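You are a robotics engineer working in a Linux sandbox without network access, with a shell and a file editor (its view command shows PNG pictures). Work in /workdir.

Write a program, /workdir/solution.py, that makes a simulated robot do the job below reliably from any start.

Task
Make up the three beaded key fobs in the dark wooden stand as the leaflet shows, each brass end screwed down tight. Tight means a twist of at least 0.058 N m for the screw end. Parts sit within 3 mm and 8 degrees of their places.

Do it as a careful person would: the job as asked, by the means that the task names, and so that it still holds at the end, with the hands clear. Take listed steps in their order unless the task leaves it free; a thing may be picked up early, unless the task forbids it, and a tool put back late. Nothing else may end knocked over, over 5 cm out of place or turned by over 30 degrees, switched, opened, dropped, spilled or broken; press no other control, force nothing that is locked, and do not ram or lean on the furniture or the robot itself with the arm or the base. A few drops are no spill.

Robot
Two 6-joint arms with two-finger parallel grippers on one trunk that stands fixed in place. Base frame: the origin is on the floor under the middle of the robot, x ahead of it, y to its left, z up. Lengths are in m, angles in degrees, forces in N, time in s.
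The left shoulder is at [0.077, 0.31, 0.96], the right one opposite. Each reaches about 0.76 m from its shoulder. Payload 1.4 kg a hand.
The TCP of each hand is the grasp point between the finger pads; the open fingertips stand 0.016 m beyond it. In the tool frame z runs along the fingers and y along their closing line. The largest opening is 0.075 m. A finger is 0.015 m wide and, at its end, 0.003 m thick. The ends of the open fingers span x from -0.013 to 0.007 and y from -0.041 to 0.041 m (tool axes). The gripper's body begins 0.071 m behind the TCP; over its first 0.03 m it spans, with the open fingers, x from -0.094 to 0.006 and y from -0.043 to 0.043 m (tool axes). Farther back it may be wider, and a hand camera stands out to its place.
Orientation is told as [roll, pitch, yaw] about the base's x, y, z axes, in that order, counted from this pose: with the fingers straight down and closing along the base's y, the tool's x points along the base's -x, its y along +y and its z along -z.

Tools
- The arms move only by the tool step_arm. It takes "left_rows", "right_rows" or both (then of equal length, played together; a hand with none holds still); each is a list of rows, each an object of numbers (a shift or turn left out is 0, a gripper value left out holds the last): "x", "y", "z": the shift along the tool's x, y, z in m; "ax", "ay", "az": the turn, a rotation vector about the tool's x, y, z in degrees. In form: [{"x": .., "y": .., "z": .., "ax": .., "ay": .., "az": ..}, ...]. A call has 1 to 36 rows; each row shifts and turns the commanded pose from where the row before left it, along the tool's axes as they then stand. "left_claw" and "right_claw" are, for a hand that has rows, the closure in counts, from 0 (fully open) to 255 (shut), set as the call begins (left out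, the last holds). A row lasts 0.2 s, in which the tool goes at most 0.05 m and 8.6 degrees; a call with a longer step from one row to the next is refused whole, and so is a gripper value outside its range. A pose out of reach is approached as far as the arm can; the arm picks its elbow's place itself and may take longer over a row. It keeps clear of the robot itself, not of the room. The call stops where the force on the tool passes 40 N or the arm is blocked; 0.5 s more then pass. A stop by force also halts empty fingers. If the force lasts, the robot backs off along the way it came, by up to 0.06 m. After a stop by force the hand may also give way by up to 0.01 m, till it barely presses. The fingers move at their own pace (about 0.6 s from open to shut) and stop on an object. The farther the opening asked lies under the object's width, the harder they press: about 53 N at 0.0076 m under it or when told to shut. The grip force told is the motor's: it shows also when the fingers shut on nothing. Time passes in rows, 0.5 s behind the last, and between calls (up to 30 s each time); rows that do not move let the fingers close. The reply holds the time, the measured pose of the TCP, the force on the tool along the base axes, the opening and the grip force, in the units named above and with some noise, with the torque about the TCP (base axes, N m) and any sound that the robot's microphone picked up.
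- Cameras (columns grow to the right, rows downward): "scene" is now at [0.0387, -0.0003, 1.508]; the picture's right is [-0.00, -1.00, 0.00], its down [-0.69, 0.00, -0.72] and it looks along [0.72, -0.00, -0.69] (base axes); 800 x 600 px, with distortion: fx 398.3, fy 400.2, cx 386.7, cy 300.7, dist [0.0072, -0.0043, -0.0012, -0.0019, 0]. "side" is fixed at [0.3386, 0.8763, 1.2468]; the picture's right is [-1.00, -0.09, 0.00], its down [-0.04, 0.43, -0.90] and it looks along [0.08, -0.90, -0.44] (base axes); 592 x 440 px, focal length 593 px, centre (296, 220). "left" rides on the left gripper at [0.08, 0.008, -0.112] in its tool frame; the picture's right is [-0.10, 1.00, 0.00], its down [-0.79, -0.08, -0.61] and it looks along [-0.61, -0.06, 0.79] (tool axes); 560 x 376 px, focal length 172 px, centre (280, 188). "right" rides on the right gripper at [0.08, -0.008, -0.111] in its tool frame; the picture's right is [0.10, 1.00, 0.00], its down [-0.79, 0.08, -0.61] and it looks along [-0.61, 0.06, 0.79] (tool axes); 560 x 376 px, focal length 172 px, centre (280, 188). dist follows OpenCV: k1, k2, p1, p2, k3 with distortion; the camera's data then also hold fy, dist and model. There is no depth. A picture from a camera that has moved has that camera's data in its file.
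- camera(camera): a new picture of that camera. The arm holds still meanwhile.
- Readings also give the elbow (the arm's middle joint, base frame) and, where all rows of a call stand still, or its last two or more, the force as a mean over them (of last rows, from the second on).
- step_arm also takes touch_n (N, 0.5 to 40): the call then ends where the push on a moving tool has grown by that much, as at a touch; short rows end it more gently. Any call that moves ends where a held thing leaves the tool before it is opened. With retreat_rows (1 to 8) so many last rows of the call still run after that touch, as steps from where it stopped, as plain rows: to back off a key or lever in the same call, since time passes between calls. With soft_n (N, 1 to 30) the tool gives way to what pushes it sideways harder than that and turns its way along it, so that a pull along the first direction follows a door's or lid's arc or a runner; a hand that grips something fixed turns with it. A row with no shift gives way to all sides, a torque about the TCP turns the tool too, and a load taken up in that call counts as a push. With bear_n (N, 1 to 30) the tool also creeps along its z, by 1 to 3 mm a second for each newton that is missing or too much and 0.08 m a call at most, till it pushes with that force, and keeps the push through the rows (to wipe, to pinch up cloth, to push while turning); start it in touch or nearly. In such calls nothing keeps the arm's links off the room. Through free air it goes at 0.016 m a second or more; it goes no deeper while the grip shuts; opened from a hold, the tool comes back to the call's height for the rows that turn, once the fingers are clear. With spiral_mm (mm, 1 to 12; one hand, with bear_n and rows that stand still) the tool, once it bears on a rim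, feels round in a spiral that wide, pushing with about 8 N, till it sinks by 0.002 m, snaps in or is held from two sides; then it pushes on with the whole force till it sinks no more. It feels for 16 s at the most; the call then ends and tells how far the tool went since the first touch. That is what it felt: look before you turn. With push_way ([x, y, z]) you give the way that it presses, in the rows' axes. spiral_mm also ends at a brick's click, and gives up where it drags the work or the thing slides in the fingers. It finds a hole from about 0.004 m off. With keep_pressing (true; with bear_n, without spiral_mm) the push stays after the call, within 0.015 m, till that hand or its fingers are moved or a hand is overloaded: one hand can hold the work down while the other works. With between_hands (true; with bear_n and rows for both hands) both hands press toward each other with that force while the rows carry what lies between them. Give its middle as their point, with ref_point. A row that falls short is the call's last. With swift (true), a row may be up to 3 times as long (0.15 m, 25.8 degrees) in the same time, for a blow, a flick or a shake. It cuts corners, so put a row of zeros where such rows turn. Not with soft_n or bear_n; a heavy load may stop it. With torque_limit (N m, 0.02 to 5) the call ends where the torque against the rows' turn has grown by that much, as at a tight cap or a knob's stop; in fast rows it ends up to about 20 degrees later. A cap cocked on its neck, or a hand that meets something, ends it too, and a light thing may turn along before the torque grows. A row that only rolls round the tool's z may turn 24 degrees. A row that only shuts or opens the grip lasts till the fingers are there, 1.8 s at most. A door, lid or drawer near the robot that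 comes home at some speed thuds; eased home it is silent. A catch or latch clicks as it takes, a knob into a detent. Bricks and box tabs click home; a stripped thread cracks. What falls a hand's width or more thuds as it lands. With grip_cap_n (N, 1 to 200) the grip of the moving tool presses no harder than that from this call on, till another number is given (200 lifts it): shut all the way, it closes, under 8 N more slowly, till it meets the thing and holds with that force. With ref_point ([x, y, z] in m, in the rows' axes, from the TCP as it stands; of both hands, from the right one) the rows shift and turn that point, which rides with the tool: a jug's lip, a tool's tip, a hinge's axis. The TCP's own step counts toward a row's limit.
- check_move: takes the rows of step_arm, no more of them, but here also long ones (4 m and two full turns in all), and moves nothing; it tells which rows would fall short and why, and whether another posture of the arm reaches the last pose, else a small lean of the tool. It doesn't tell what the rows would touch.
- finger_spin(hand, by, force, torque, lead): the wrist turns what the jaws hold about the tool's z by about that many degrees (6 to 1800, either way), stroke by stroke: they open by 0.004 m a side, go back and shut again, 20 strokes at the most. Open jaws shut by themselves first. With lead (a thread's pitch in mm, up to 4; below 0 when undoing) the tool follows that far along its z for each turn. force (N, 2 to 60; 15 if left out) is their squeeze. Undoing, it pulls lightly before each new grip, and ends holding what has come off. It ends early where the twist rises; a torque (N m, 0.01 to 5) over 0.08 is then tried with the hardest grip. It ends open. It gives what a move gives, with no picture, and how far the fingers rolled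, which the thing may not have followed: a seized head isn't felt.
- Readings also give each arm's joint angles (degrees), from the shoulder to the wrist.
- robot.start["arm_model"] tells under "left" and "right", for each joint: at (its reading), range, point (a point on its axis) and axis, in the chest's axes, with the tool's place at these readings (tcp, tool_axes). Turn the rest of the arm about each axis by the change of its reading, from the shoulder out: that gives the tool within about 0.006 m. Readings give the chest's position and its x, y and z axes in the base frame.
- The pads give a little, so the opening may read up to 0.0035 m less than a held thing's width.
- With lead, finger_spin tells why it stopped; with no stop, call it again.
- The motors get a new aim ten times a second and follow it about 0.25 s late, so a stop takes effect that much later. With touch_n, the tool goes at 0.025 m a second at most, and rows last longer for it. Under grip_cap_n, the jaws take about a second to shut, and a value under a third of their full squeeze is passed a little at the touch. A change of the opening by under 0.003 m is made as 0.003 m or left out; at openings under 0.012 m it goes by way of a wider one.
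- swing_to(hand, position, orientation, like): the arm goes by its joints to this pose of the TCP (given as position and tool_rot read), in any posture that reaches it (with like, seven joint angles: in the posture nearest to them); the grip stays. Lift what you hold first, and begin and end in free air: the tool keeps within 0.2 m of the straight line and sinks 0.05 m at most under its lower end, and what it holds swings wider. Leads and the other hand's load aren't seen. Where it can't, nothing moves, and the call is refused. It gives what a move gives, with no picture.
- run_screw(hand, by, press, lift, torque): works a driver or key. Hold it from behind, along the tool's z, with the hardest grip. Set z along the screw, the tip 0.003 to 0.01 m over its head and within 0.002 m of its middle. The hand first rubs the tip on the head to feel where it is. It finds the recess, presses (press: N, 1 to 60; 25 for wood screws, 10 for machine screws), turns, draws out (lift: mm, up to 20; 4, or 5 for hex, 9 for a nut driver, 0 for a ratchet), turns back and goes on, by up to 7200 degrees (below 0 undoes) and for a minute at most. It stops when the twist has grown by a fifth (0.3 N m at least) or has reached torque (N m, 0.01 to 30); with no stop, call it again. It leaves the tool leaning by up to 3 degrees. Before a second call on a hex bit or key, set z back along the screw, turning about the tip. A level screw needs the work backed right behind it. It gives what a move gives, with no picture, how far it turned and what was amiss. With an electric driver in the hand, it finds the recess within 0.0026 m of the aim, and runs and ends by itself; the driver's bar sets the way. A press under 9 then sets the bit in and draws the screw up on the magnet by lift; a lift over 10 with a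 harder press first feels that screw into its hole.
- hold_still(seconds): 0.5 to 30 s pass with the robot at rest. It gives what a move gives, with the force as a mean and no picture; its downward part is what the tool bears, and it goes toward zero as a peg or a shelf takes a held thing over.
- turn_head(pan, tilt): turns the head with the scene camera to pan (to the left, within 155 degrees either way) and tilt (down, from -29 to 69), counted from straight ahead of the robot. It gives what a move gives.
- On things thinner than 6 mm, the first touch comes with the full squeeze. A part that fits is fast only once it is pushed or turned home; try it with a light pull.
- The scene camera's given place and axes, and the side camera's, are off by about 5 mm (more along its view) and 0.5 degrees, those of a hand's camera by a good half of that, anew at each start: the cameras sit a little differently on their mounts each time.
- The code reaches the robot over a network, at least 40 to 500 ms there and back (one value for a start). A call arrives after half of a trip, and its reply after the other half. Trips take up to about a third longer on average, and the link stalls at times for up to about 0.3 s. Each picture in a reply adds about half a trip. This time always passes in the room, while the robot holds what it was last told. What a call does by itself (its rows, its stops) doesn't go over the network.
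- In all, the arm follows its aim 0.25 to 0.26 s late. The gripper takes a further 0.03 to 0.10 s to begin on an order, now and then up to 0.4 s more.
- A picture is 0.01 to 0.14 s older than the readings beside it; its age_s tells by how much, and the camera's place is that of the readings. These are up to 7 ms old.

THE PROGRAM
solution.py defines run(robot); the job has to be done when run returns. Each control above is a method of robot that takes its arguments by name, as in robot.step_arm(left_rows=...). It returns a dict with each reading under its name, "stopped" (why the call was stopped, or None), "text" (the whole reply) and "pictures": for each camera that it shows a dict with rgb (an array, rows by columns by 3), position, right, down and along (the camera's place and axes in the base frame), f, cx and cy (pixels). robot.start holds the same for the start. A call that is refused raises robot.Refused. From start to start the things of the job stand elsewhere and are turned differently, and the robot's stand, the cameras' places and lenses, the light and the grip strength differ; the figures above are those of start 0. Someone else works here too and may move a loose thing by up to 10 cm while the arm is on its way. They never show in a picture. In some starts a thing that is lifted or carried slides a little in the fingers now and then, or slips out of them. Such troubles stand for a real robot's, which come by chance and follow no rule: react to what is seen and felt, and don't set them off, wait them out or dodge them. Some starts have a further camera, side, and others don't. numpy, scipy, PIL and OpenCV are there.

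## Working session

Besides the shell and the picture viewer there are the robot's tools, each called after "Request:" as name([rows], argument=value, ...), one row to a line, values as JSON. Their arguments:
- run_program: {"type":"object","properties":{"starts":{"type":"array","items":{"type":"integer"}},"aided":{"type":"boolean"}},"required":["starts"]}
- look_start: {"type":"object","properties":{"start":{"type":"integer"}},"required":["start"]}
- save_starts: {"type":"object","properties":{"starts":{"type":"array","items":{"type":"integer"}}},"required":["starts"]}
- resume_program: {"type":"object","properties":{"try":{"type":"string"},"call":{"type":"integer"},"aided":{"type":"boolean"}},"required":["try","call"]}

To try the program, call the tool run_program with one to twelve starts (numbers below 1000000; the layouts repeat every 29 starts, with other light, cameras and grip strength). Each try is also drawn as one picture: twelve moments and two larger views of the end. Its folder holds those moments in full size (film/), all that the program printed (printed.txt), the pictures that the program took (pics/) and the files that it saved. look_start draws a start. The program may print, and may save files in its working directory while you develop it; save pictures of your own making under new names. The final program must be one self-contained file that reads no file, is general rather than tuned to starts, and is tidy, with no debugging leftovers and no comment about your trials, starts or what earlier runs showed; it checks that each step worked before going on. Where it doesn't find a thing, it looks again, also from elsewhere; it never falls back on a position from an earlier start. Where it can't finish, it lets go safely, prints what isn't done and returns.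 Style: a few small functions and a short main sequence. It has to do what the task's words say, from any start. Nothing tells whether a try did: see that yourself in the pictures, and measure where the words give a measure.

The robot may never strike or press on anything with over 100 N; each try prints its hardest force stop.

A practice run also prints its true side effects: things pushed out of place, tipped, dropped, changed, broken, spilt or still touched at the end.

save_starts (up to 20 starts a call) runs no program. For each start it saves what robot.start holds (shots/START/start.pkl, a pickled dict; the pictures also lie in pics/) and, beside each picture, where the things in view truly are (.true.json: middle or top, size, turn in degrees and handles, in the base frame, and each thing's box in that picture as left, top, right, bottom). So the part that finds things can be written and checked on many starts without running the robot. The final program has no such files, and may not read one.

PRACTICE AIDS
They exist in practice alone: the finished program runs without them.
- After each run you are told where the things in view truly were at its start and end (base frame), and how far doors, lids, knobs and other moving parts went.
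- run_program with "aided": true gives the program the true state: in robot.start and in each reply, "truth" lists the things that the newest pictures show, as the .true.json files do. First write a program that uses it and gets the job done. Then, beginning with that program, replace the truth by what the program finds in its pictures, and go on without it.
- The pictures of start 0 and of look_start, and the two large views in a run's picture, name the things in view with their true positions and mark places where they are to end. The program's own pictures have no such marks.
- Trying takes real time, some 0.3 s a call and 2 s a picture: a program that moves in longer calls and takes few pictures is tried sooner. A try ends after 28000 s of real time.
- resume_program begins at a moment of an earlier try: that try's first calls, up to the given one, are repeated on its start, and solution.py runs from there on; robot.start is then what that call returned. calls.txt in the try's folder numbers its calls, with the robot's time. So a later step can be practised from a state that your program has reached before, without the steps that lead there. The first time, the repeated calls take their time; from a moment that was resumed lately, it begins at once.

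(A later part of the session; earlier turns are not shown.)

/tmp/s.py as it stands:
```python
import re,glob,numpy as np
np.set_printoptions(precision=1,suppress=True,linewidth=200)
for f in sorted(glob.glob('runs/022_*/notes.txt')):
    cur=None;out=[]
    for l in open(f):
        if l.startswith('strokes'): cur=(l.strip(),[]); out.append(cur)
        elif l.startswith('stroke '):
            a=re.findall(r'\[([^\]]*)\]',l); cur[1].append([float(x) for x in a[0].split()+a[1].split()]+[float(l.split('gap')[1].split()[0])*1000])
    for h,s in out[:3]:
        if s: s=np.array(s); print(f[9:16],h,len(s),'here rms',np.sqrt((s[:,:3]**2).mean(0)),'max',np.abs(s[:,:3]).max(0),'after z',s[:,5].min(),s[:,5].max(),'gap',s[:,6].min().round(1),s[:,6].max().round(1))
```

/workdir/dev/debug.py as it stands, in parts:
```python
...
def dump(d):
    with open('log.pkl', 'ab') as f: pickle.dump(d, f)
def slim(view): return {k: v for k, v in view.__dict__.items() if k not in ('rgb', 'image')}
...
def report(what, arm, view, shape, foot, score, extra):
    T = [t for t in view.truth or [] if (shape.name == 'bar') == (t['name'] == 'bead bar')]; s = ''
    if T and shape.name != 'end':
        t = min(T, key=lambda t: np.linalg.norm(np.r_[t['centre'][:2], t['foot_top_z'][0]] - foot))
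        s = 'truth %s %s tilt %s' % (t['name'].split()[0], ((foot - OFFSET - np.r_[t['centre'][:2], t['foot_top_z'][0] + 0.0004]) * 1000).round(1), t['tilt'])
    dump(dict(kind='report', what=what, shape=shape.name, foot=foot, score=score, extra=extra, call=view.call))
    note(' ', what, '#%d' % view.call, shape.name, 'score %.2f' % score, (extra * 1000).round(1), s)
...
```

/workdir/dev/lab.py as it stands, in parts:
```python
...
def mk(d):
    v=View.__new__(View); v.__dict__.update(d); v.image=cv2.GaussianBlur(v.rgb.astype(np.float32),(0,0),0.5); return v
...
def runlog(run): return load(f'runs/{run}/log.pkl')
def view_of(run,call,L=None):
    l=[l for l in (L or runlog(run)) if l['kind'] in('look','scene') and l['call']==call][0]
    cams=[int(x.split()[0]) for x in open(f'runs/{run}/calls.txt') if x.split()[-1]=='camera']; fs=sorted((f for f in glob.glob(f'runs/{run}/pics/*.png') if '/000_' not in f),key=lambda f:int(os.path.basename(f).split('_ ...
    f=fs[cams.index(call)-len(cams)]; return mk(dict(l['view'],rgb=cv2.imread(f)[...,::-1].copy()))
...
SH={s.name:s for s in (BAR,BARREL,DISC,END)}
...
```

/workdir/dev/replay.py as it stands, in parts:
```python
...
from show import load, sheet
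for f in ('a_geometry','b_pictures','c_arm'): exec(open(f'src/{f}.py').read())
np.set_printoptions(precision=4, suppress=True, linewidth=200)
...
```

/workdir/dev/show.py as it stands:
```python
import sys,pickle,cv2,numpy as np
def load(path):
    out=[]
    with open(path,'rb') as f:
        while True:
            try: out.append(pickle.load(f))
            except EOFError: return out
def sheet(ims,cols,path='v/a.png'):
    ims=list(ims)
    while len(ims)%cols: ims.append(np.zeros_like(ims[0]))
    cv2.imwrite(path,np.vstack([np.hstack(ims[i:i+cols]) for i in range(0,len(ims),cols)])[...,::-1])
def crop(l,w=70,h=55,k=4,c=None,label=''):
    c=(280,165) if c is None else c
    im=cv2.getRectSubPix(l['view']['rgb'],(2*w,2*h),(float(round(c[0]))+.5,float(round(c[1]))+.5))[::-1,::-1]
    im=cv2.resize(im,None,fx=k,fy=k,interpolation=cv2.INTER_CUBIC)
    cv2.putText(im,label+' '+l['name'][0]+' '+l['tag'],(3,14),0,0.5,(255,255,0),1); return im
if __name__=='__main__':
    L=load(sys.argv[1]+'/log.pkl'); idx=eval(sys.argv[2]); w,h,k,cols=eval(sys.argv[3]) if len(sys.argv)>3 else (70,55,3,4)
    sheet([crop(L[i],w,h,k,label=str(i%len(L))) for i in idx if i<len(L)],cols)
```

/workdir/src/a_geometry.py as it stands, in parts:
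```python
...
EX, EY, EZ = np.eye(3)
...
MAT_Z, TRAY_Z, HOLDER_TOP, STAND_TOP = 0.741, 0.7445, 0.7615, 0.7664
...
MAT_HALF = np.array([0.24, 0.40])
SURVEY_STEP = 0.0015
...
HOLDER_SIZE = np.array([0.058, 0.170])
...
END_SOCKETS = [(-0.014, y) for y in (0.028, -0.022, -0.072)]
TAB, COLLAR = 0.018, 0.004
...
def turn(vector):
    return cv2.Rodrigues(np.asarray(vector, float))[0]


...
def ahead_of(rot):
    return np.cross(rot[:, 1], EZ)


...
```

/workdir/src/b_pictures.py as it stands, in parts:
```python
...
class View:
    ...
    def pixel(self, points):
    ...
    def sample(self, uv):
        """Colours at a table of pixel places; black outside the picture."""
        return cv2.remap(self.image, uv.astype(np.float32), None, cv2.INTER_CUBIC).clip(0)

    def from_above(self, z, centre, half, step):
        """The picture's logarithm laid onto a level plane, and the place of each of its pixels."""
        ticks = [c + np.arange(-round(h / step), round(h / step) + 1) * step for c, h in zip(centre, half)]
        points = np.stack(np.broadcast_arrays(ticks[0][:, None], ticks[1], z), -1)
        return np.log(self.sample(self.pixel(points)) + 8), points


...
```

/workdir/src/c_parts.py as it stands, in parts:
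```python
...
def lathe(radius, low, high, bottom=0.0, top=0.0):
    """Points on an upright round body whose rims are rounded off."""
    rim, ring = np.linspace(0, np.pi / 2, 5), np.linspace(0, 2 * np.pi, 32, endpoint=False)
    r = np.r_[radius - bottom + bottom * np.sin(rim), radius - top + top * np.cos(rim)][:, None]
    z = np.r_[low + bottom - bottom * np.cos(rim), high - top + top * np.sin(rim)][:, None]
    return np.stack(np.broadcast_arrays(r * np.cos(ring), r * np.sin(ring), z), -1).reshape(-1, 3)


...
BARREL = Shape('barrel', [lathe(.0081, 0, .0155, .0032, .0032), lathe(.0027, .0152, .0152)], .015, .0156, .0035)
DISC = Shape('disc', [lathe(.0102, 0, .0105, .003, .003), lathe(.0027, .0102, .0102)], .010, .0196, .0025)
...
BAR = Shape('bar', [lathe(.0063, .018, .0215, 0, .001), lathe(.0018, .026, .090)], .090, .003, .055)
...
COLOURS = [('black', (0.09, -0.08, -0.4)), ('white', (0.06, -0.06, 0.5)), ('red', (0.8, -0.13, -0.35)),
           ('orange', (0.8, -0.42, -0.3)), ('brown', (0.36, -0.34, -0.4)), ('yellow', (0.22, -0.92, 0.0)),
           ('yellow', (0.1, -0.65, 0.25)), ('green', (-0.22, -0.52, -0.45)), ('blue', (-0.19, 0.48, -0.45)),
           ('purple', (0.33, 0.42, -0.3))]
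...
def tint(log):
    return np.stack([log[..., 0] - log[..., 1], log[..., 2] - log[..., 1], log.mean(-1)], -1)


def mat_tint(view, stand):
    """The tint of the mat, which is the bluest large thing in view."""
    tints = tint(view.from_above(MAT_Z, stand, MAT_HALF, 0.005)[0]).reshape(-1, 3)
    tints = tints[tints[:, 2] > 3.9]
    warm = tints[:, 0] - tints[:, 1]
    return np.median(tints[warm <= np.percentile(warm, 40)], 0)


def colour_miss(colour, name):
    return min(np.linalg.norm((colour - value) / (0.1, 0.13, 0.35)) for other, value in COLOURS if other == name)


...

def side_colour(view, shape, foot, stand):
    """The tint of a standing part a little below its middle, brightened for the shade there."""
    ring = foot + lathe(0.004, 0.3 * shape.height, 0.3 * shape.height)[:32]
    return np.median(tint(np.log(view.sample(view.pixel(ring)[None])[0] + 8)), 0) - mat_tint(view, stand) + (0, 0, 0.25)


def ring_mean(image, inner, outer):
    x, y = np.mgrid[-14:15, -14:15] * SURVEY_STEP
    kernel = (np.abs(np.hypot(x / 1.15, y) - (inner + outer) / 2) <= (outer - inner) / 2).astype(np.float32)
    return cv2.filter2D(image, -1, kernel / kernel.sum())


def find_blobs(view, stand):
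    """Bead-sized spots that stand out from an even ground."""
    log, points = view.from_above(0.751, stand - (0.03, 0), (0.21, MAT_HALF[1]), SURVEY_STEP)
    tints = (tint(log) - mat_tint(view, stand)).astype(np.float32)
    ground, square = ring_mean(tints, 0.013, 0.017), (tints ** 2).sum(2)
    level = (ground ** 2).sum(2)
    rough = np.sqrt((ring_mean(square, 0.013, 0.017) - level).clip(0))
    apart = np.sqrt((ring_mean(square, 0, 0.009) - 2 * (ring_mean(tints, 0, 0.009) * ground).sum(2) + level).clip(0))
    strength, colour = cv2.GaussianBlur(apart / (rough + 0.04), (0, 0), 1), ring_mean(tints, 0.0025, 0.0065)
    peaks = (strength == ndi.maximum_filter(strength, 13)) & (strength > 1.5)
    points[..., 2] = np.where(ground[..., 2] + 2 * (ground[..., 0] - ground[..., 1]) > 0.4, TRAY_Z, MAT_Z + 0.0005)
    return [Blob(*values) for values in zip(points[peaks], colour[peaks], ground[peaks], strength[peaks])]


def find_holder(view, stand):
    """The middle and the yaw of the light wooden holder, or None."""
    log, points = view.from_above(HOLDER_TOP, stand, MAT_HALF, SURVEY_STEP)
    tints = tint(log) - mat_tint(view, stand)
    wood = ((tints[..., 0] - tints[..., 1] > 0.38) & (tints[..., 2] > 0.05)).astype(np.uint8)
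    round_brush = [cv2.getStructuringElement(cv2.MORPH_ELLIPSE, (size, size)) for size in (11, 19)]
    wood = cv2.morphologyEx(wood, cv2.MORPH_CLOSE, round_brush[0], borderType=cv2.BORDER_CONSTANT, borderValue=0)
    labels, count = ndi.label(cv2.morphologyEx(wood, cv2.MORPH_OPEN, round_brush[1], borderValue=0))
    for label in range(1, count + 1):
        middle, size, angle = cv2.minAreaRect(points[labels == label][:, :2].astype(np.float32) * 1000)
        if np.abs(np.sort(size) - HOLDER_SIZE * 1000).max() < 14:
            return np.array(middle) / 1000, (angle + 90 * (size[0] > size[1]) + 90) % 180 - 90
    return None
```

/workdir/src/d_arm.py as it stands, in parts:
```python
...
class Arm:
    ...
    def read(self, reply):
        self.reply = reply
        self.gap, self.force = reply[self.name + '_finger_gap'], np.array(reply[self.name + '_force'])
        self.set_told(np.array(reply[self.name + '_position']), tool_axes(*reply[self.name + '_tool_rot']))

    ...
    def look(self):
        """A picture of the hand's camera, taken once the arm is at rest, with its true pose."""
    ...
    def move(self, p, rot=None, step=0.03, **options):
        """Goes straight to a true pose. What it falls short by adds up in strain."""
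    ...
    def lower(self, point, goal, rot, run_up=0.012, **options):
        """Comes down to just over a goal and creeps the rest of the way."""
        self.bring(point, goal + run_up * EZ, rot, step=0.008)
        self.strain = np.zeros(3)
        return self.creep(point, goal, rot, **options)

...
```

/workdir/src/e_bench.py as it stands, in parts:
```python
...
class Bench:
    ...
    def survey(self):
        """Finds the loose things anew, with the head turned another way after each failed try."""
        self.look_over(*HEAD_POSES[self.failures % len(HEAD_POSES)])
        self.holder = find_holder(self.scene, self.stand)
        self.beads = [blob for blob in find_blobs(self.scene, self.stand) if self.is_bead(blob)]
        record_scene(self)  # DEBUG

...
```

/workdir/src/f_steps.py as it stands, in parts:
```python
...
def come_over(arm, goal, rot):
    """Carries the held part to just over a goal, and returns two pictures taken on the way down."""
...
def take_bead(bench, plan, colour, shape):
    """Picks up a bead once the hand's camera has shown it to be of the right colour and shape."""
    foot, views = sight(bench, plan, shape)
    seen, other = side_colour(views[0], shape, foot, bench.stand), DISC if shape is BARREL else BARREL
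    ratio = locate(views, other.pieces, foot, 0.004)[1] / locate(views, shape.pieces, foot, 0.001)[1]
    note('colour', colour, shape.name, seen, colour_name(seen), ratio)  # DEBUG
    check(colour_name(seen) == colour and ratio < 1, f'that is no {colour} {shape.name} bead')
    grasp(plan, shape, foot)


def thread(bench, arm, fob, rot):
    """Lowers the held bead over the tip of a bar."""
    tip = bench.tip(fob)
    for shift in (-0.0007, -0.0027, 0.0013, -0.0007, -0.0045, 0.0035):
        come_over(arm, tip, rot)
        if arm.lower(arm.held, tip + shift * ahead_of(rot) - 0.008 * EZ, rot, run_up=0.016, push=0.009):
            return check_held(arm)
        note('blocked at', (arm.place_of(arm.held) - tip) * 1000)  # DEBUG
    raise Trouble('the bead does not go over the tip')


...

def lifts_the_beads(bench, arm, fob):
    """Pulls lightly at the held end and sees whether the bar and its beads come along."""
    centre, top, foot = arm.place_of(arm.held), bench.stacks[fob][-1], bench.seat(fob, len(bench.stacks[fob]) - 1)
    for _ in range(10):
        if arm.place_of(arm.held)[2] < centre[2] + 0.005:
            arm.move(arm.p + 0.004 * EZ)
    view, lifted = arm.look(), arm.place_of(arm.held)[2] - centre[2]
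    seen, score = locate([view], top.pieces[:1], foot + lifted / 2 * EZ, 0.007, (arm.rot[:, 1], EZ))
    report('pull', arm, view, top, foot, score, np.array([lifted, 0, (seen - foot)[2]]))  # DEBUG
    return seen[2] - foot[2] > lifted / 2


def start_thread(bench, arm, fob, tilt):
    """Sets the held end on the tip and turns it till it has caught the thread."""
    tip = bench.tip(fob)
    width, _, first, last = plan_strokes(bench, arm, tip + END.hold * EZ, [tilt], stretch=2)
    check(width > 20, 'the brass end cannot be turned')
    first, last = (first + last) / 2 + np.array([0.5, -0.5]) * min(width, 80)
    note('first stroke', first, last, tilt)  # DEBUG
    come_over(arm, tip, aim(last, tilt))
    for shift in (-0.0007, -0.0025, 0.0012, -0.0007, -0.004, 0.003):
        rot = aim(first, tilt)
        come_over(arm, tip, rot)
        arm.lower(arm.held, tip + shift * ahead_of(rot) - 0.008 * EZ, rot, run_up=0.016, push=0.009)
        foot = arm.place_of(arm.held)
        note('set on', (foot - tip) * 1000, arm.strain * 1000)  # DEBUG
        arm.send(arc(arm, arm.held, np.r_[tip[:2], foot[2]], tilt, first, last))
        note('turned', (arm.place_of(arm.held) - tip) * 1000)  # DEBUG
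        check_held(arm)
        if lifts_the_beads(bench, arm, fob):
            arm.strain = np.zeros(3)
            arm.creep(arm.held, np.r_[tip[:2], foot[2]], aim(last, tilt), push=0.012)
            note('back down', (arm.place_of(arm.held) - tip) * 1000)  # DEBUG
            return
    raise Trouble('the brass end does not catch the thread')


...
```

View /workdir/v/a.png

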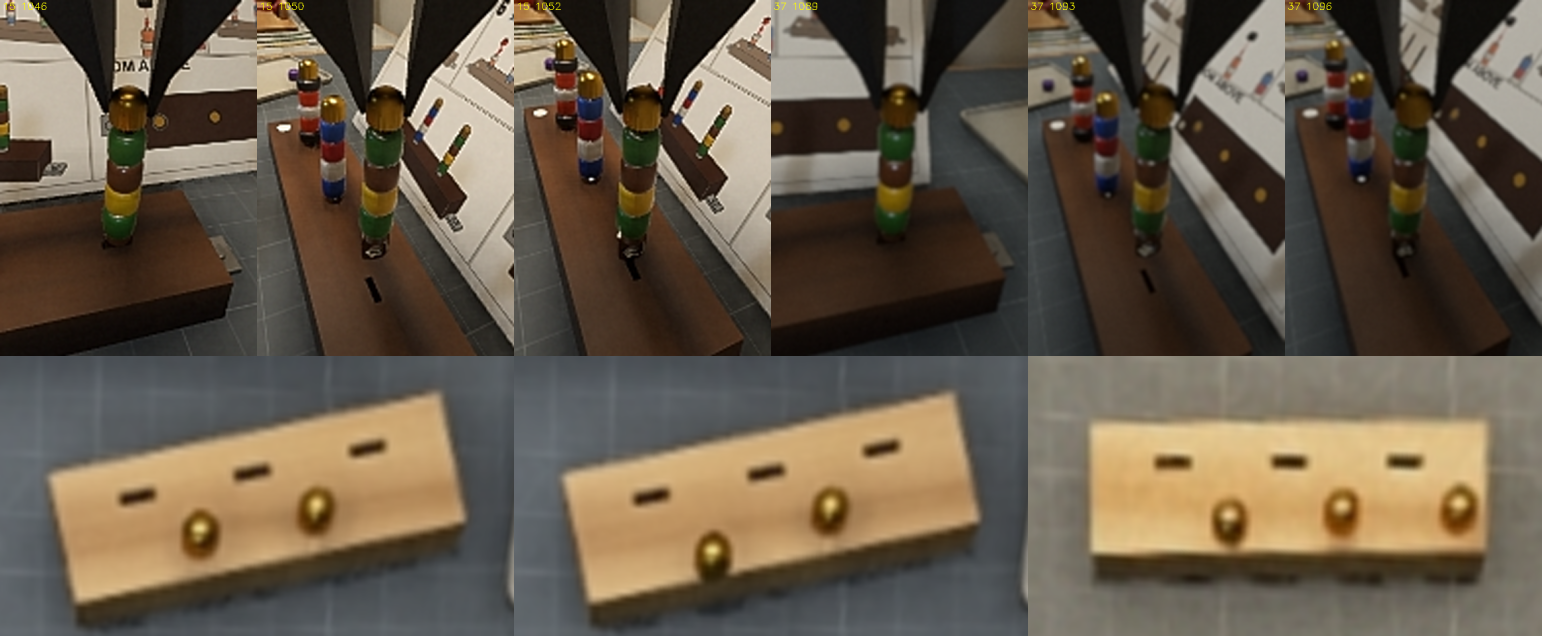

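```bash
cd /workdir && cat > /tmp/s6.py <<'E'
exec(open('dev/lab.py').read())
FOBS = ([('black', DISC), ('orange', BARREL), ('white', DISC), ('orange', BARREL), ('black', DISC)],
        [('blue', BARREL), ('white', BARREL), ('red', BARREL), ('blue', BARREL)],
        [('green', BARREL), ('yellow', BARREL), ('brown', BARREL), ('green', BARREL)])
pulls=[];cols=[];scenes=[]
for run in sorted(glob.glob('runs/02[23]_*')):
    run=run[5:]; L=runlog(run); what=''; sc=0
    for r in L:
        if r['kind']=='store': what=r['what']; st=r; stand=r['bench']['stand']
        if r['kind']=='scene' and (sc%6==0 or what.startswith('brass') or what.startswith('bar')): 
            v=view_of(run,r['call'],L); scenes.append((run,r['call'],what,slim(v) if 0 else {k:x for k,x in v.__dict__.items() if k!='image'},stand,r['truth']))
        sc+=r['kind']=='scene'
        if r['kind']!='report': continue
        if r['what']=='pull':
            fob=int(what.split()[-1])-1; v=view_of(run,r['call'],L); slot=st['bench']['slots'][fob]
            t=min((t for t in v.truth if t['name']=='bead bar'),key=lambda t:np.linalg.norm(t['centre'][:2]-slot[:2]))
            pulls.append((run,r['call'],fob,{k:x for k,x in v.__dict__.items() if k!='image'},slot,stand,r['extra'][0],t['foot_top_z'][0]-0.748))
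        if r['what']=='sight' and r['shape']!='bar':
            v=view_of(run,r['call'],L)
            T=[t for t in v.truth if t['name']!='bead bar' and np.linalg.norm(np.array(t['centre'][:2])+st['offset'][:2]-r['foot'][:2])<0.006]
            if r['shape']=='end' and r['score']>.6 or T and T[0]['name'].split()[1]==r['shape'] and (T[0]['name'].split()[0] in('black','white','yellow') or r['call']%4==0):
                cols.append((run,r['call'],T[0]['name'].split()[0] if T else 'brass',r['shape'],{k:x for k,x in v.__dict__.items() if k!='image'},r['foot'],stand))
pickle.dump((pulls,cols,scenes),open('v/d2.pkl','wb')); print(len(pulls),len(cols),len(scenes))
E
OMP_NUM_THREADS=1 python3 /tmp/s6.py; ls -la v/d2.pkl
```

```text
67 386 171
-rw-r--r-- 1 agent agent 534299661 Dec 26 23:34 v/d2.pkl
```

```bash
cd /workdir && cat > /tmp/s7.py <<'E'
exec(open('dev/lab.py').read())
np.set_printoptions(precision=2)
pulls,cols,scenes=pickle.load(open('v/d2.pkl','rb'))
from collections import defaultdict
D=defaultdict(list)
for run,call,name,shape,v,foot,stand in cols:
    v=mk(v); sh=SH[shape]
    def col(r,z): return np.median(tint(np.log(v.sample(v.pixel(foot+lathe(r,z,z)[:32])[None])[0]+8)),0)
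    side,topc=col(0.004,0.3*sh.height),col(0.0045,sh.height); m=mat_tint(v,stand); g=np.log(v.image.mean(2)+8)
    ground=col(0.016,0)
    D[name,shape].append(np.r_[side-m,side[2],topc[2],(side[2]+topc[2])/2,side[2]-np.percentile(g,90),topc[2]-m[2],m[2],side[2]-ground[2]])
print('side-mat(3) | side abs, top abs, mean abs, side-p90, top-mat, mat abs, side-ground')
for k in sorted(D):
    a=np.array(D[k]); print(k,len(a)); print('  min',a.min(0)); print('  max',a.max(0))
E
OMP_NUM_THREADS=1 python3 /tmp/s7.py
```

```text
side-mat(3) | side abs, top abs, mean abs, side-p90, top-mat, mat abs, side-ground
('black', 'disc') 66
  min [ 0.02 -0.18 -1.44  3.32  3.49  3.4  -1.91 -1.1   4.41 -1.48]
  max [ 0.13  0.02 -0.25  4.68  4.23  4.44 -0.76 -0.71  5.1  -0.36]
('blue', 'barrel') 16
  min [-0.33  0.42 -1.11  3.36  3.76  3.6  -1.79 -0.63  4.15 -1.2 ]
  max [-0.1   0.71 -0.39  4.13  4.4   4.26 -1.   -0.18  4.69 -0.44]
('brass', 'end') 105
  min [-0.26 -1.63 -1.3   3.28  3.82  3.64 -1.8  -0.64  4.23 -1.16]
  max [ 0.56 -0.58 -0.54  4.24  5.02  4.43 -1.07  0.13  5.02 -0.02]
('brown', 'barrel') 19
  min [ 0.35 -0.37 -1.42  3.28  3.94  3.72 -1.84 -0.71  4.58 -1.24]
  max [ 0.4  -0.25 -0.6   4.24  4.62  4.43 -1.17 -0.17  5.02 -0.76]
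('green', 'barrel') 17
  min [-0.51 -0.65 -1.35  3.26  3.9   3.61 -1.75 -0.65  4.52 -1.27]
  max [-0.16 -0.5  -0.59  4.06  4.76  4.41 -1.27 -0.28  5.04 -0.85]
('orange', 'barrel') 23
  min [ 0.94 -0.55 -1.23  3.51  4.09  3.8  -1.57 -0.56  4.28 -1.05]
  max [ 1.13 -0.43 -0.5   4.09  4.59  4.31 -1.1  -0.17  5.06 -0.62]
('red', 'barrel') 11
  min [ 0.77 -0.18 -1.12  3.5   3.83  3.67 -1.61 -0.79  4.51 -1.21]
  max [ 1.01 -0.08 -0.8   4.04  4.53  4.28 -1.3  -0.34  4.96 -1.05]
('white', 'barrel') 47
  min [-0.01 -0.18 -0.56  4.29  4.58  4.44 -0.94 -0.09  4.36 -0.45]
  max [ 0.15  0.02  0.38  5.14  5.52  5.33 -0.17  0.68  5.05  0.23]
('white', 'disc') 44
  min [-0.03 -0.15 -0.72  4.25  4.58  4.55 -0.92 -0.28  4.16 -0.58]
  max [0.11 0.07 0.79 5.38 5.43 5.41 0.14 0.78 5.16 0.92]
('yellow', 'barrel') 38
  min [ 0.2  -1.4  -0.88  3.72  4.05  3.89 -1.51 -0.44  4.13 -0.66]
  max [ 0.35 -1.14 -0.08  4.56  4.87  4.72 -0.72  0.18  5.   -0.31]
```

```bash
cd /workdir && cat > /tmp/s8.py <<'E'
exec(open('dev/lab.py').read())
np.set_printoptions(precision=2)
pulls,cols,scenes=pickle.load(open('v/d2.pkl','rb'))
seen=set()
for run,call,what,v,stand,truth in scenes:
    v=mk(v); h=find_holder(v,stand)
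    if run not in seen: seen.add(run); H=h; first=True
    elif h is not None and np.linalg.norm(h[0]-H[0])<0.006 and abs(h[1]-H[1])<2: continue
    else: first=False
    log,P=v.from_above(HOLDER_TOP,stand,MAT_HALF,0.003); m=mat_tint(v,stand); t=tint(log)-m
    loc=(P[...,:2]-H[0])@turn(EZ*np.radians(H[1]))[:2,:2]; ins=np.all(abs(loc)<HOLDER_SIZE/2-0.004,axis=2)
    w=t[...,0]-t[...,1]; tray=(t[...,2]>0.2)&(abs(P[...,1]-stand[1])>0.17)&(P[...,0]<stand[0])&(abs(P[...,1]-stand[1])<0.3)&(P[...,0]>stand[0]-0.15)
    if first or run!='023_start31' or call>1030: print(run,call,None if h is None else (h[0]*1000,round(h[1],1)),'holder warm',np.percentile(w[ins],[10,50,90]),'bright',np.percentile(t[...,2][ins],[15,50]),'tray',np.percentile(w[tray],[50,90]) if tray.any() else '','mat',m)
E
OMP_NUM_THREADS=1 python3 /tmp/s8.py
```

```text
022_start10 40 (array([374.68, -57.19]), -14.8) holder warm [0.49 0.57 0.8 ] bright [0.13 0.38] tray [0.19 0.21] mat [-0.   -0.06  4.76]
022_start11 40 (array([555.52,  67.97]), 8.7) holder warm [0.56 0.67 0.95] bright [0.06 0.31] tray [0.2  0.22] mat [ 0.02 -0.    4.68]
022_start12 40 (array([ 375.28, -162.67]), -25.4) holder warm [0.58 0.67 0.9 ] bright [0.05 0.31] tray [0.2  0.23] mat [-0.04 -0.04  4.75]
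022_start3 40 (array([498.89,  47.1 ]), -2.5) holder warm [0.54 0.66 0.95] bright [0.04 0.32] tray [0.2  0.25] mat [-0.03 -0.03  4.77]
022_start4 40 (array([497.12,  34.98]), 1.5) holder warm [0.49 0.61 0.83] bright [0.13 0.34] tray [0.2  0.23] mat [ 0.02 -0.06  4.73]
022_start6 40 (array([ 532.03, -117.29]), 3.6) holder warm [0.43 0.58 0.85] bright [0.09 0.31] tray [0.19 0.22] mat [ 0.04 -0.03  4.92]
022_start8 40 (array([340.64, -53.27]), -1.6) holder warm [0.5  0.59 0.75] bright [0.19 0.36] tray [0.21 0.24] mat [-0.02 -0.04  4.71]
022_start9 40 (array([ 379.28, -164.45]), 2.6) holder warm [0.52 0.65 0.86] bright [0.06 0.27] tray [0.19 0.23] mat [-0.01 -0.07  4.78]
023_start14 58 (array([474.69, -37.99]), 0.8) holder warm [0.53 0.65 0.88] bright [0.11 0.31] tray [0.2  0.26] mat [ 0.02 -0.08  4.74]
023_start15 51 (array([386.16, -44.24]), -35.2) holder warm [0.5  0.59 0.73] bright [0.18 0.35] tray [0.19 0.22] mat [ 0.01 -0.07  4.75]
023_start16 50 (array([ 429.09, -142.66]), -22.0) holder warm [0.55 0.7  0.96] bright [0.04 0.31] tray [0.19 0.25] mat [ 0.03 -0.1   4.68]
023_start17 56 (array([447.08, -63.35]), 12.2) holder warm [0.59 0.68 0.9 ] bright [0.11 0.37] tray [0.23 0.26] mat [-0.06  0.04  4.61]
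023_start18 49 (array([479.09, -64.05]), 28.1) holder warm [0.42 0.54 0.76] bright [0.15 0.35] tray [0.17 0.2 ] mat [-0.01 -0.01  4.88]
023_start18 166 (array([474.7 , -66.83]), 31.0) holder warm [0.4  0.53 0.84] bright [0.18 0.37] tray [0.17 0.2 ] mat [-0.01 -0.01  4.88]
023_start19 58 (array([443.1 ,  28.39]), 5.0) holder warm [0.53 0.62 0.84] bright [0.13 0.36] tray [0.22 0.24] mat [-0.04 -0.03  4.7 ]
023_start30 50 (array([ 511.2 , -194.65]), 26.6) holder warm [0.46 0.61 0.87] bright [0.03 0.27] tray [0.14 0.17] mat [ 0.02 -0.05  4.83]
023_start31 55 (array([428.75, -17.92]), 1.7) holder warm [0.34 0.48 0.7 ] bright [0.04 0.28] tray [0.14 0.17] mat [ 0.03 -0.1   4.82]
023_start31 1036 None holder warm [0.33 0.46 0.85] bright [-0.06  0.31] tray [0.13 0.15] mat [ 0.03 -0.1   4.82]
023_start31 1040 None holder warm [0.33 0.47 0.87] bright [-0.06  0.31] tray [0.13 0.15] mat [ 0.03 -0.1   4.82]
023_start31 1044 None holder warm [0.33 0.46 0.79] bright [0.04 0.32] tray [0.13 0.15] mat [ 0.03 -0.1   4.81]
023_start31 1048 None holder warm [0.33 0.47 0.8 ] bright [-0.16  0.31] tray [0.13 0.15] mat [ 0.03 -0.1   4.81]
023_start31 1052 None holder warm [0.33 0.47 0.86] bright [-0.06  0.31] tray [0.13 0.15] mat [ 0.03 -0.1   4.82]
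023_start31 1056 None holder warm [0.33 0.46 0.86] bright [-0.06  0.31] tray [0.13 0.15] mat [ 0.03 -0.1   4.82]
023_start35 48 (array([ 528.54, -106.4 ]), 3.2) holder warm [0.57 0.69 0.89] bright [0.1 0.3] tray [0.22 0.28] mat [ 0.03 -0.12  4.58]
023_start37 53 (array([339.67, -53.91]), -2.0) holder warm [0.58 0.68 0.89] bright [0.18 0.39] tray [0.26 0.28] mat [-0.04 -0.02  4.46]
023_start39 51 (array([365.38, -65.23]), -15.0) holder warm [0.46 0.55 0.7 ] bright [0.19 0.39] tray [0.18 0.2 ] mat [-0.06 -0.02  4.84]
023_start42 52 (array([464.97,  85.71]), 29.1) holder warm [0.47 0.59 0.78] bright [0.12 0.3 ] tray [0.16 0.21] mat [ 0.02 -0.07  4.74]
```

```bash
cd /workdir && cat > /tmp/s9.py <<'E'
exec(open('dev/lab.py').read())
np.set_printoptions(precision=2)
FOBS = ([('black', DISC), ('orange', BARREL), ('white', DISC), ('orange', BARREL), ('black', DISC)],
        [('blue', BARREL), ('white', BARREL), ('red', BARREL), ('blue', BARREL)],
        [('green', BARREL), ('yellow', BARREL), ('brown', BARREL), ('green', BARREL)])
pulls,cols,scenes=pickle.load(open('v/d2.pkl','rb'))
from collections import defaultdict
D=defaultdict(list)
for run,call,name,shape,v,foot,stand in cols:
    v=mk(v); sh=SH[shape]
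    def col(r,z): return np.median(tint(np.log(v.sample(v.pixel(foot+lathe(r,z,z)[:32])[None])[0]+8)),0)
    m=mat_tint(v,stand); t=col(0.0052,sh.height)-m; s=col(0.004,0.3*sh.height)-m
    def margin(c):
        if name=='brass': return 0
        return min(colour_miss(c,n) for n,_ in COLOURS if n!=name)-colour_miss(c,name)
    D[name,shape].append(np.r_[t,margin(t+[0,0,.5]),margin(np.r_[s[:2],t[2]+.5]),margin((s+t)/2+[0,0,.45])])
for k in sorted(D):
    a=np.array(D[k]); print(k,len(a),a.min(0),a.max(0)[:3])
def stack_rise(view,slot,beads,stand):
    toward=(view.at-slot)*[1,1,0]; toward/=np.linalg.norm(toward)
    heights=np.arange(-0.004,0.08,0.0005)
    points=slot+0.008*toward+(COLLAR+heights)[:,None,None]*EZ+np.linspace(-0.003,0.003,5)[:,None]*np.cross(toward,EZ)
    colours=np.median(tint(np.log(view.sample(view.pixel(points))+8)),1)-mat_tint(view,stand)+(0,0,0.25)
    misses=[np.array([min(colour_miss(c,name),7) for c in colours]) for name,_ in beads]
    feet=np.cumsum([0]+[sh.height for _,sh in beads]); rises=np.arange(-0.004,0.0161,0.0005)
    cost=[sum(m[(heights>=lo+r-1e-6)&(heights<hi+r-1e-6)].sum() for m,lo,hi in zip(misses,feet,feet[1:])) for r in rises]
    return rises[np.argmin(cost)]
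E=defaultdict(list)
for run,call,fob,v,slot,stand,lifted,true in pulls:
    if true>0.015 or true<-0.003: continue
    r=stack_rise(mk(v),slot,FOBS[fob],stand); E[fob].append('%.0f/%.0f/%.0f'%(r*1000,true*1000,lifted*1000))
for f in E: print(f,*E[f])
E
OMP_NUM_THREADS=1 python3 /tmp/s9.py
```

```text
('black', 'disc') 66 [ 0.08 -0.14 -1.06  1.31  1.18  0.37] [ 0.12 -0.06 -0.68]
('blue', 'barrel') 16 [-0.27  0.36 -0.59  1.1   1.56  3.59] [-0.05  0.62 -0.12]
('brass', 'end') 105 [ 0.16 -1.35 -0.67  0.    0.    0.  ] [ 0.4  -0.27  0.23]
('brown', 'barrel') 19 [ 0.29 -0.38 -0.66  0.88  1.5   1.88] [ 0.42 -0.22 -0.13]
('green', 'barrel') 17 [-0.38 -0.65 -0.67  1.08  1.12  2.39] [-0.08 -0.41 -0.26]
('orange', 'barrel') 23 [ 0.64 -0.61 -0.5  -0.02  0.85  1.04] [ 1.   -0.26 -0.1 ]
('red', 'barrel') 11 [ 0.64 -0.17 -0.73  0.75  0.68  1.09] [ 1.03 -0.09 -0.21]
('white', 'barrel') 47 [-0.   -0.14 -0.09  1.78  1.45  0.31] [0.12 0.02 0.69]
('white', 'disc') 44 [ 0.02 -0.16 -0.27  1.06  1.03 -0.45] [0.1  0.02 0.78]
('yellow', 'barrel') 38 [ 0.2  -1.27 -0.39  2.15  4.19  3.78] [ 0.32 -0.75  0.24]
0 10/6/6 8/6/7 11/7/9 10/7/8 12/10/11 8/5/7 8/6/7 11/8/7 8/5/5 9/6/7 8/4/6 3/0/7 10/7/8 10/8/8 8/7/8 10/7/8 10/7/7 8/7/7 7/5/5
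1 8/5/6 9/5/5 8/5/6 12/9/10 12/7/8 9/6/6 8/6/6 10/5/7 12/8/9 14/10/10 10/7/7 9/6/6 10/6/7 13/9/9 10/6/6 12/8/8
2 12/10/11 8/5/5 10/5/6 10/5/7 12/7/7 12/8/7 8/6/7 12/7/9 10/6/7 8/4/5 12/6/7 8/4/5 8/6/6 9/6/8 8/4/5 12/6/7
```

```bash
cd /workdir && cat > /tmp/s10.py <<'E'
exec(open('dev/lab.py').read())
def stack_profile(view, foot):
    toward = (view.at - foot) * [1, 1, 0] / np.linalg.norm((view.at - foot)[:2])
    points = foot + 0.008 * toward + np.arange(0.008, 0.056, 0.0005)[:, None, None] * EZ + np.outer([-0.003, 0, 0.003], np.cross(toward, EZ))
    return tint(np.log(view.sample(view.pixel(points)) + 8)).mean(1) * (1, 1, 0.4)
def stack_rise(a,b,foot):
    before=stack_profile(a,foot)
    return min(np.arange(-0.004,0.016,0.0005),key=lambda r:np.abs(stack_profile(b,foot+r*EZ)-before).mean())
from collections import defaultdict
E=defaultdict(list); Z=[]
for run in sorted(glob.glob('runs/02[23]_*')):
    run=run[5:]; L=runlog(run); hand=[]
    for r in L:
        if r['kind']=='store': what=r['what']; st=r
        if r['kind']!='report': continue
        if r['what']=='in hand': hand.append(r['call'])
        if r['what']=='pull':
            fob=int(what.split()[-1])-1; v=view_of(run,r['call'],L); slot=st['bench']['slots'][fob]
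            t=min((t for t in v.truth if t['name']=='bead bar'),key=lambda t:np.linalg.norm(t['centre'][:2]-slot[:2])); true=t['foot_top_z'][0]-0.748
            if true>0.015 or true<-0.003: continue
            a=view_of(run,hand[-1],L)
            E[fob].append('%.1f/%.0f/%.0f'%(stack_rise(a,v,slot)*1000,true*1000,r['extra'][0]*1000))
            Z.append(stack_rise(a,view_of(run,hand[-3],L),slot)*1000)
for f in E: print(f,*E[f])
print(np.round(Z,1))
E
OMP_NUM_THREADS=1 python3 /tmp/s10.py
```

```text
0 6.0/6/6 5.5/6/7 8.5/7/9 6.0/7/8 9.5/10/11 4.5/5/7 5.5/6/7 8.5/8/7 4.0/5/5 6.5/6/7 5.5/4/6 0.5/0/7 8.0/7/8 5.5/8/8 5.0/7/8 8.0/7/8 7.0/7/7 4.5/7/7 4.5/5/5
1 5.0/5/6 5.5/5/5 4.5/5/6 8.0/9/10 7.5/7/8 5.5/6/6 5.0/6/6 6.0/5/7 7.5/8/9 10.0/10/10 6.5/7/7 5.5/6/6 6.0/6/7 9.5/9/9 6.5/6/6 7.5/8/8
2 9.0/10/11 4.0/5/5 6.0/5/6 5.5/5/7 8.0/7/7 8.0/8/7 4.0/6/7 8.5/7/9 6.0/6/7 5.0/4/5 8.0/6/7 4.5/4/5 5.0/6/6 5.0/6/8 4.0/4/5 7.5/6/7
[ 0.  -0.5  0.  -0.5  0.5  0.  -1.   0.5  0.5  0.   0.   0.5  0.  -1.  -0.5 -0.5 -0.5  0.   0.   0.  -0.5  0.   0.   0.5  0.5  0.   0.5 -0.5 -1.   0.5  0.   0.   0.5  0.   0.   0.5 -0.5  0.   0.5
  0.   0.   0.   1.   0.   0.  -1.   0.   0.   0.   0.  -0.5]
```

```bash
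cd /workdir && cat > /tmp/s11.py <<'E'
exec(open('dev/lab.py').read())
np.set_printoptions(precision=1)
pulls,cols,scenes=pickle.load(open('v/d2.pkl','rb'))
def holders(view, stand, levels):
    log, points = view.from_above(HOLDER_TOP, stand, MAT_HALF, SURVEY_STEP)
    tints = tint(log) - mat_tint(view, stand); out=[]
    round_brush = [cv2.getStructuringElement(cv2.MORPH_ELLIPSE, (size, size)) for size in (11, 19)]
    for lv in levels:
        wood = ((tints[..., 0] - tints[..., 1] > lv) & (tints[..., 2] > 0.05)).astype(np.uint8); res=None
        wood = cv2.morphologyEx(wood, cv2.MORPH_CLOSE, round_brush[0], borderType=cv2.BORDER_CONSTANT, borderValue=0)
        labels, count = ndi.label(cv2.morphologyEx(wood, cv2.MORPH_OPEN, round_brush[1], borderValue=0))
        for label in range(1, count + 1):
            middle, size, angle = cv2.minAreaRect(points[labels == label][:, :2].astype(np.float32) * 1000)
            if np.abs(np.sort(size) - HOLDER_SIZE * 1000).max() < 14:
                res=np.r_[middle,(angle + 90 * (size[0] > size[1]) + 90) % 180 - 90,np.sort(size),(labels==label).sum()*2.25/np.prod(size)]
        out.append(res if res is not None else np.full(6,np.nan))
    return np.array(out)
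lv=(0.18,0.22,0.26,0.3,0.34,0.38); R=[]; T={}
for run,call,what,v,stand,truth in scenes:
    if run not in T:
        bars=np.array([t['centre'][:2] for t in truth if t['name']=='bead bar']) if truth else None
        L=runlog(run); tr=[l for l in L if l['kind']=='scene'][0]['truth']; bars=np.array([t['centre'][:2] for t in tr if t['name']=='bead bar'])
        d=bars[bars[:,1].argmax()]-bars[bars[:,1].argmin()]; T[run]=-np.degrees(np.arctan2(d[0],d[1]))
    h=holders(mk(v),stand,lv); h[:,2]-=T[run]; R.append(h)
    if run=='023_start31' and call in(55,1036): print(h)
R=np.array(R); print('found',(~np.isnan(R[:,:,0])).mean(0)*100,'yaw err rms',np.sqrt(np.nanmean(R[:,:,2]**2,0)),'max',np.nanmax(abs(R[:,:,2]),0))
m=np.nanmedian(R,1); print('median: yaw rms',np.sqrt(np.mean(m[:,2]**2)),np.abs(m[:,2]).max(),'size',m[:,3:5].min(0),m[:,3:5].max(0))
E
OMP_NUM_THREADS=1 python3 /tmp/s11.py
```

```text
[[434.1 -18.4   0.5  60.9 171.5   0.9]
 [433.3 -18.3   0.2  59.6 171.4   0.9]
 [432.5 -17.9   0.5  57.7 169.3   0.9]
 [431.7 -17.7   0.5  56.3 168.9   0.9]
 [430.7 -17.8   0.5  54.3 168.3   0.9]
 [428.7 -17.9   0.   50.6 168.    0.8]]
[[434.8 -18.7  -0.8  57.9 170.1   1. ]
 [434.5 -18.8  -1.7  57.  169.5   1. ]
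 [433.3 -18.7  -0.6  54.9 170.1   0.9]
 [431.9 -18.7  -1.   52.  169.6   0.9]
 [430.4 -18.7  -1.   49.  166.6   0.9]
 [  nan   nan   nan   nan   nan   nan]]
found [100.  100.  100.  100.  100.   95.9] yaw err rms [ 0.8 11.6  0.8  0.8  0.9  1.1] max [ 2.1 70.6  2.4  2.   3.1  6.2]
median: yaw rms 0.8074095837984421 1.9796605995993701 size [ 52.9 168.5] [ 62.6 175.1]
```

```bash
cd /workdir && cat > /tmp/s12.py <<'E'
import re,glob,numpy as np
for f in sorted(glob.glob('runs/02[123]_*/notes.txt')):
    out=[]
    for l in open(f):
        if l.startswith('====='): what=l[6:].split(' t ')[0]
        if 'in hand' in l and 'truth' in l:
            a=re.findall(r'\[([^\]]*)\]',l); t=[float(x) for x in a[1].split()]; tilt=int(l.split('tilt')[1]); e=[float(x) for x in a[0].split()]
            if (abs(t[2])>2.5 or tilt>4 or abs(e[2])>2.5) and abs(t[2])<20: out.append('%s:%s z%.1f seen%.1f t%d'%(what.replace(' of fob ','/').replace('bead ','b'),l.split()[2],t[2],e[2],tilt))
    print(f[5:16],'; '.join(out[:5]))
E
python3 /tmp/s12.py; python3 - <<'E'
exec(open('/workdir/dev/lab.py').read()) if 0 else None
import glob,pickle,numpy as np,sys
sys.path.insert(0,'/workdir/dev'); from show import load
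M=[]
for f in glob.glob('/workdir/runs/023_*/log.pkl'):
    L=load(f); m=[l['moved'] for l in L if l['kind']=='look']; n=[len(x) for x in m]; first=np.array([x[0][1] for x in m])*1000
    print(f[14:25],np.bincount(n)[1:],np.percentile(first,[50,90,100]).round(1), sum(not l['fit'][3] for l in L if l['kind']=='look'))
E
```

```text
021_start0/ bar 1:#62 z-0.3 seen2.9 t0
021_start1/ bar 3:#195 z-0.3 seen2.6 t0
021_start13 bar 1:#62 z1.1 seen-4.1 t0; bar 1:#184 z0.6 seen2.8 t3
021_start2/ bar 2:#106 z0.1 seen2.9 t1
021_start5/ bar 1:#58 z0.2 seen2.8 t0; bar 3:#175 z0.6 seen3.1 t1
021_start7/ 
022_start10 bar 1:#58 z-0.6 seen3.2 t0
022_start11 bar 1:#60 z-0.5 seen6.5 t0; bar 2:#219 z-0.9 seen2.7 t3; bar 2:#292 z-0.4 seen2.7 t2
022_start12 b2/1:#295 z-3.9 seen0.3 t0; b2/1:#297 z-2.9 seen0.3 t1
022_start3/ bar 2:#103 z-0.2 seen-3.6 t0; bar 3:#148 z0.2 seen2.6 t0; b1/2:#221 z-3.2 seen0.0 t1; b1/2:#223 z-2.6 seen0.2 t1
022_start4/ bar 2:#103 z0.0 seen5.7 t0
022_start6/ bar 2:#116 z0.5 seen-4.0 t0; bar 3:#157 z0.6 seen4.5 t1
022_start8/ bar 2:#102 z0.6 seen5.5 t0
022_start9/ 
023_start14 bar 3:#240 z-0.2 seen2.8 t0
023_start15 bar 2:#126 z0.9 seen3.3 t0
023_start16 
023_start17 bar 2:#146 z1.0 seen3.0 t1
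023_start18 bar 1:#70 z-0.2 seen3.7 t0; bar 2:#130 z0.1 seen3.0 t0
023_start19 
023_start30 bar 3:#218 z0.6 seen2.8 t0
023_start31 bar 2:#125 z0.4 seen-3.4 t1
023_start35 bar 2:#131 z0.2 seen3.7 t0; b5/1:#726 z3.5 seen-2.6 t2
023_start37 bar 1:#73 z0.0 seen6.8 t0
023_start39 bar 1:#76 z-0.4 seen-2.7 t1; bar 3:#166 z-0.4 seen-3.3 t0
023_start42 bar 1:#81 z0.2 seen2.6 t0; bar 2:#128 z0.1 seen6.5 t0
023_start14 [ 25 119  24   5] [0.7 1.2 2.9] 0
023_start39 [71 74  4  1] [0.5 1.  1.9] 0
023_start31 [ 24 100  12   4] [0.7 1.  1.6] 1
023_start16 [46 95 10  2] [0.6 1.1 3.3] 0
023_start35 [74 79  2] [0.5 1.1 1.9] 0
023_start17 [  8 144   3] [1.1 1.9 2.8] 0
023_start37 [ 63 100   6] [0.6 1.3 4.4] 0
023_start42 [21 96 15 16] [0.9 1.7 3.3] 0
023_start19 [32 90  7 19] [0.8 1.6 2.9] 0
023_start18 [ 46 102   7   1] [0.7 1.4 3.4] 0
023_start15 [100  79  13   3] [0.5 1.1 9.6] 0
023_start30 [64 89  9  1] [0.6 1.1 2.3] 0
```

```bash
cd /workdir && python3 - <<'E'
def sub(f,a,b,n=1):
    s=open(f).read(); assert s.count(a)>=1,(f,a); open(f,'w').write(s.replace(a,b) if n==0 else s.replace(a,b,n))
def between(f,a,b,new):
    s=open(f).read(); i=s.index(a); j=s.index(b,i) if b else len(s); open(f,'w').write(s[:i]+new+s[j:])
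A,C,D,E_,F,Z=['src/%s.py'%n for n in('a_geometry','c_parts','d_arm','e_bench','f_steps','z_main')]
between(C,'def find_holder',None,'''def find_holder(view, stand):
    """The middle and the yaw of the light wooden holder, or None."""
    log, points = view.from_above(HOLDER_TOP, stand, MAT_HALF, SURVEY_STEP)
    tints, found = tint(log) - mat_tint(view, stand), [(0.012, None)]
    small, large = (cv2.getStructuringElement(cv2.MORPH_ELLIPSE, (size, size)) for size in (11, 19))
    for warmth in (0.24, 0.29, 0.34):
        wood = ((tints[..., 0] - tints[..., 1] > warmth) & (tints[..., 2] > 0.05)).astype(np.uint8)
        wood = cv2.morphologyEx(wood, cv2.MORPH_CLOSE, small, borderType=cv2.BORDER_CONSTANT, borderValue=0)
        labels, count = ndi.label(cv2.morphologyEx(wood, cv2.MORPH_OPEN, large, borderValue=0))
        for label in range(1, count + 1):
            middle, size, angle = cv2.minAreaRect(points[labels == label][:, :2].astype(np.float32) * 1000)
            if (labels == label).sum() * (SURVEY_STEP * 1000) ** 2 > 0.85 * np.prod(size):
                yaw = (angle + 90 * (size[0] > size[1]) + 90) % 180 - 90
                found.append((np.abs(np.sort(size) / 1000 - HOLDER_SIZE).max(), (np.array(middle) / 1000, yaw)))
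    return min(found, key=lambda item: item[0])[1]
''')
between(C,'def side_colour','def ring_mean','''def part_colour(view, shape, foot, stand):
    """The hue of a standing part's side and the brightness of its top, which is in the hand's shade."""
    side, top = (np.median(tint(np.log(view.sample(view.pixel(foot + lathe(radius, z, z)[:32])[None])[0] + 8)), 0)
                 for radius, z in ((0.004, 0.3 * shape.height), (0.0052, shape.height)))
    return np.r_[side[:2], top[2] + 0.5] - mat_tint(view, stand)


def stack_rise(before, after, foot):
    """By how much the beads on a bar have risen from one picture to another."""
    def stripes(view, rise):
        toward = (view.at - foot) * [1, 1, 0] / np.linalg.norm((view.at - foot)[:2])
        line = foot + 0.008 * toward + np.outer(np.arange(0.008, 0.056, 0.0005) + rise, EZ)
        band = line[:, None] + np.outer([-0.003, 0, 0.003], np.cross(toward, EZ))
        return tint(np.log(view.sample(view.pixel(band)) + 8)).mean(1) * (1, 1, 0.4)

    return min(np.arange(-0.004, 0.016, 0.0005), key=lambda rise: np.abs(stripes(after, rise) - stripes(before, 0)).mean())


''')
sub(F,'side_colour','part_colour',0)
between(F,'def lifts_the_beads','def start_thread','''def lifts_the_beads(bench, arm, fob, before):
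    """Pulls lightly at the held end and sees whether the bar and its beads come along."""
    level = arm.p[2]
    for lift in (0.005, 0.008):
        for _ in range(10):
            if arm.p[2] < level + lift:
                arm.move(arm.p + 0.003 * EZ)
        view = arm.look()
        report('pull', arm, view, BAR, bench.slots[fob] - TAB * EZ, 0.0, np.array([arm.p[2] - level, 0, stack_rise(before, view, bench.slots[fob])]))  # DEBUG
        if stack_rise(before, view, bench.slots[fob]) > 0.0027:
            return True
    return False


''')
sub(F,"        come_over(arm, tip, rot)\n        arm.lower(arm.held, tip + shift * ahead_of(rot) - 0.008 * EZ, rot, run_up=0.016, push=0.009)\n        foot","        before = come_over(arm, tip, rot)[-1]\n        arm.lower(arm.held, tip + shift * ahead_of(rot) - 0.008 * EZ, rot, run_up=0.016, push=0.009)\n        foot")
sub(F,"lifts_the_beads(bench, arm, fob):\n            arm","lifts_the_beads(bench, arm, fob, before):\n            arm")
sub(C,"def find_blobs(view, stand):","def find_blobs(view, stand, z):")
sub(C,"view.from_above(0.751, stand","view.from_above(z, stand")
sub(E_,"find_blobs(self.scene, self.stand)","find_blobs(self.scene, self.stand, 0.751)")
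E
cat > /tmp/s13.py <<'E'
exec(open('dev/lab.py').read())
np.set_printoptions(precision=2)
pulls,cols,scenes=pickle.load(open('v/d2.pkl','rb'))
from collections import defaultdict
D=defaultdict(list); miss=0; P=[]
for run,call,what,v,stand,truth in scenes:
    v=mk(v); h=find_holder(v,stand)
    if h is None: print('no holder',run,call); continue
    if what.startswith('bar'): continue
    n=0
    for b in find_blobs(v,stand,HOLDER_TOP+0.007):
        loc=turn(-EZ*np.radians(h[1]))[:2,:2]@(b.foot[:2]-h[0])
        if np.all(abs(loc)<HOLDER_SIZE/2+0.003):
            d=loc-np.array(END_SOCKETS); k=np.linalg.norm(d,axis=1).argmin()
            kind='end%d'%k if np.linalg.norm(d[k])<0.012 else 'other'
            D[kind].append(np.r_[b.strength,b.colour,b.colour-b.ground]); n+=kind!='other'
            if kind!='other': P.append(d[k]*1000)
    want=3 if what.startswith('bead') else 4-int(what[-1])
    if n!=want: print(run,call,what,n)
for k in sorted(D): a=np.array(D[k]); print(k,len(a),a.min(0),a.max(0))
print(np.mean(P,0),np.std(P,0))
E
OMP_NUM_THREADS=1 python3 /tmp/s13.py
```

```text
023_start15 1365 brass end 3 0
023_start15 1384 brass end 3 0
023_start15 1394 brass end 3 0
023_start37 1210 brass end 3 0
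023_start37 1220 brass end 3 0
023_start37 1230 brass end 3 0
023_start37 1240 brass end 3 0
023_start37 1249 brass end 3 0
end0 92 [ 1.9   0.23 -1.21 -0.47  0.06 -0.79 -0.84] [ 9.05  0.42 -0.67 -0.09  0.16 -0.35 -0.32]
end1 95 [ 4.46  0.3  -1.28 -0.54  0.05 -0.87 -0.82] [ 8.24  0.41 -0.75 -0.09  0.21 -0.39 -0.44]
end2 69 [ 2.56  0.27 -1.13 -0.5   0.04 -0.81 -0.66] [ 4.58  0.42 -0.61 -0.01  0.2  -0.31 -0.32]
other 335 [ 1.76  0.14 -0.59 -1.9   0.01 -0.24 -1.61] [ 6.18  0.47 -0.25  0.26  0.18  0.07 -0.24]
[1.07 0.49] [1.19 1.75]
```

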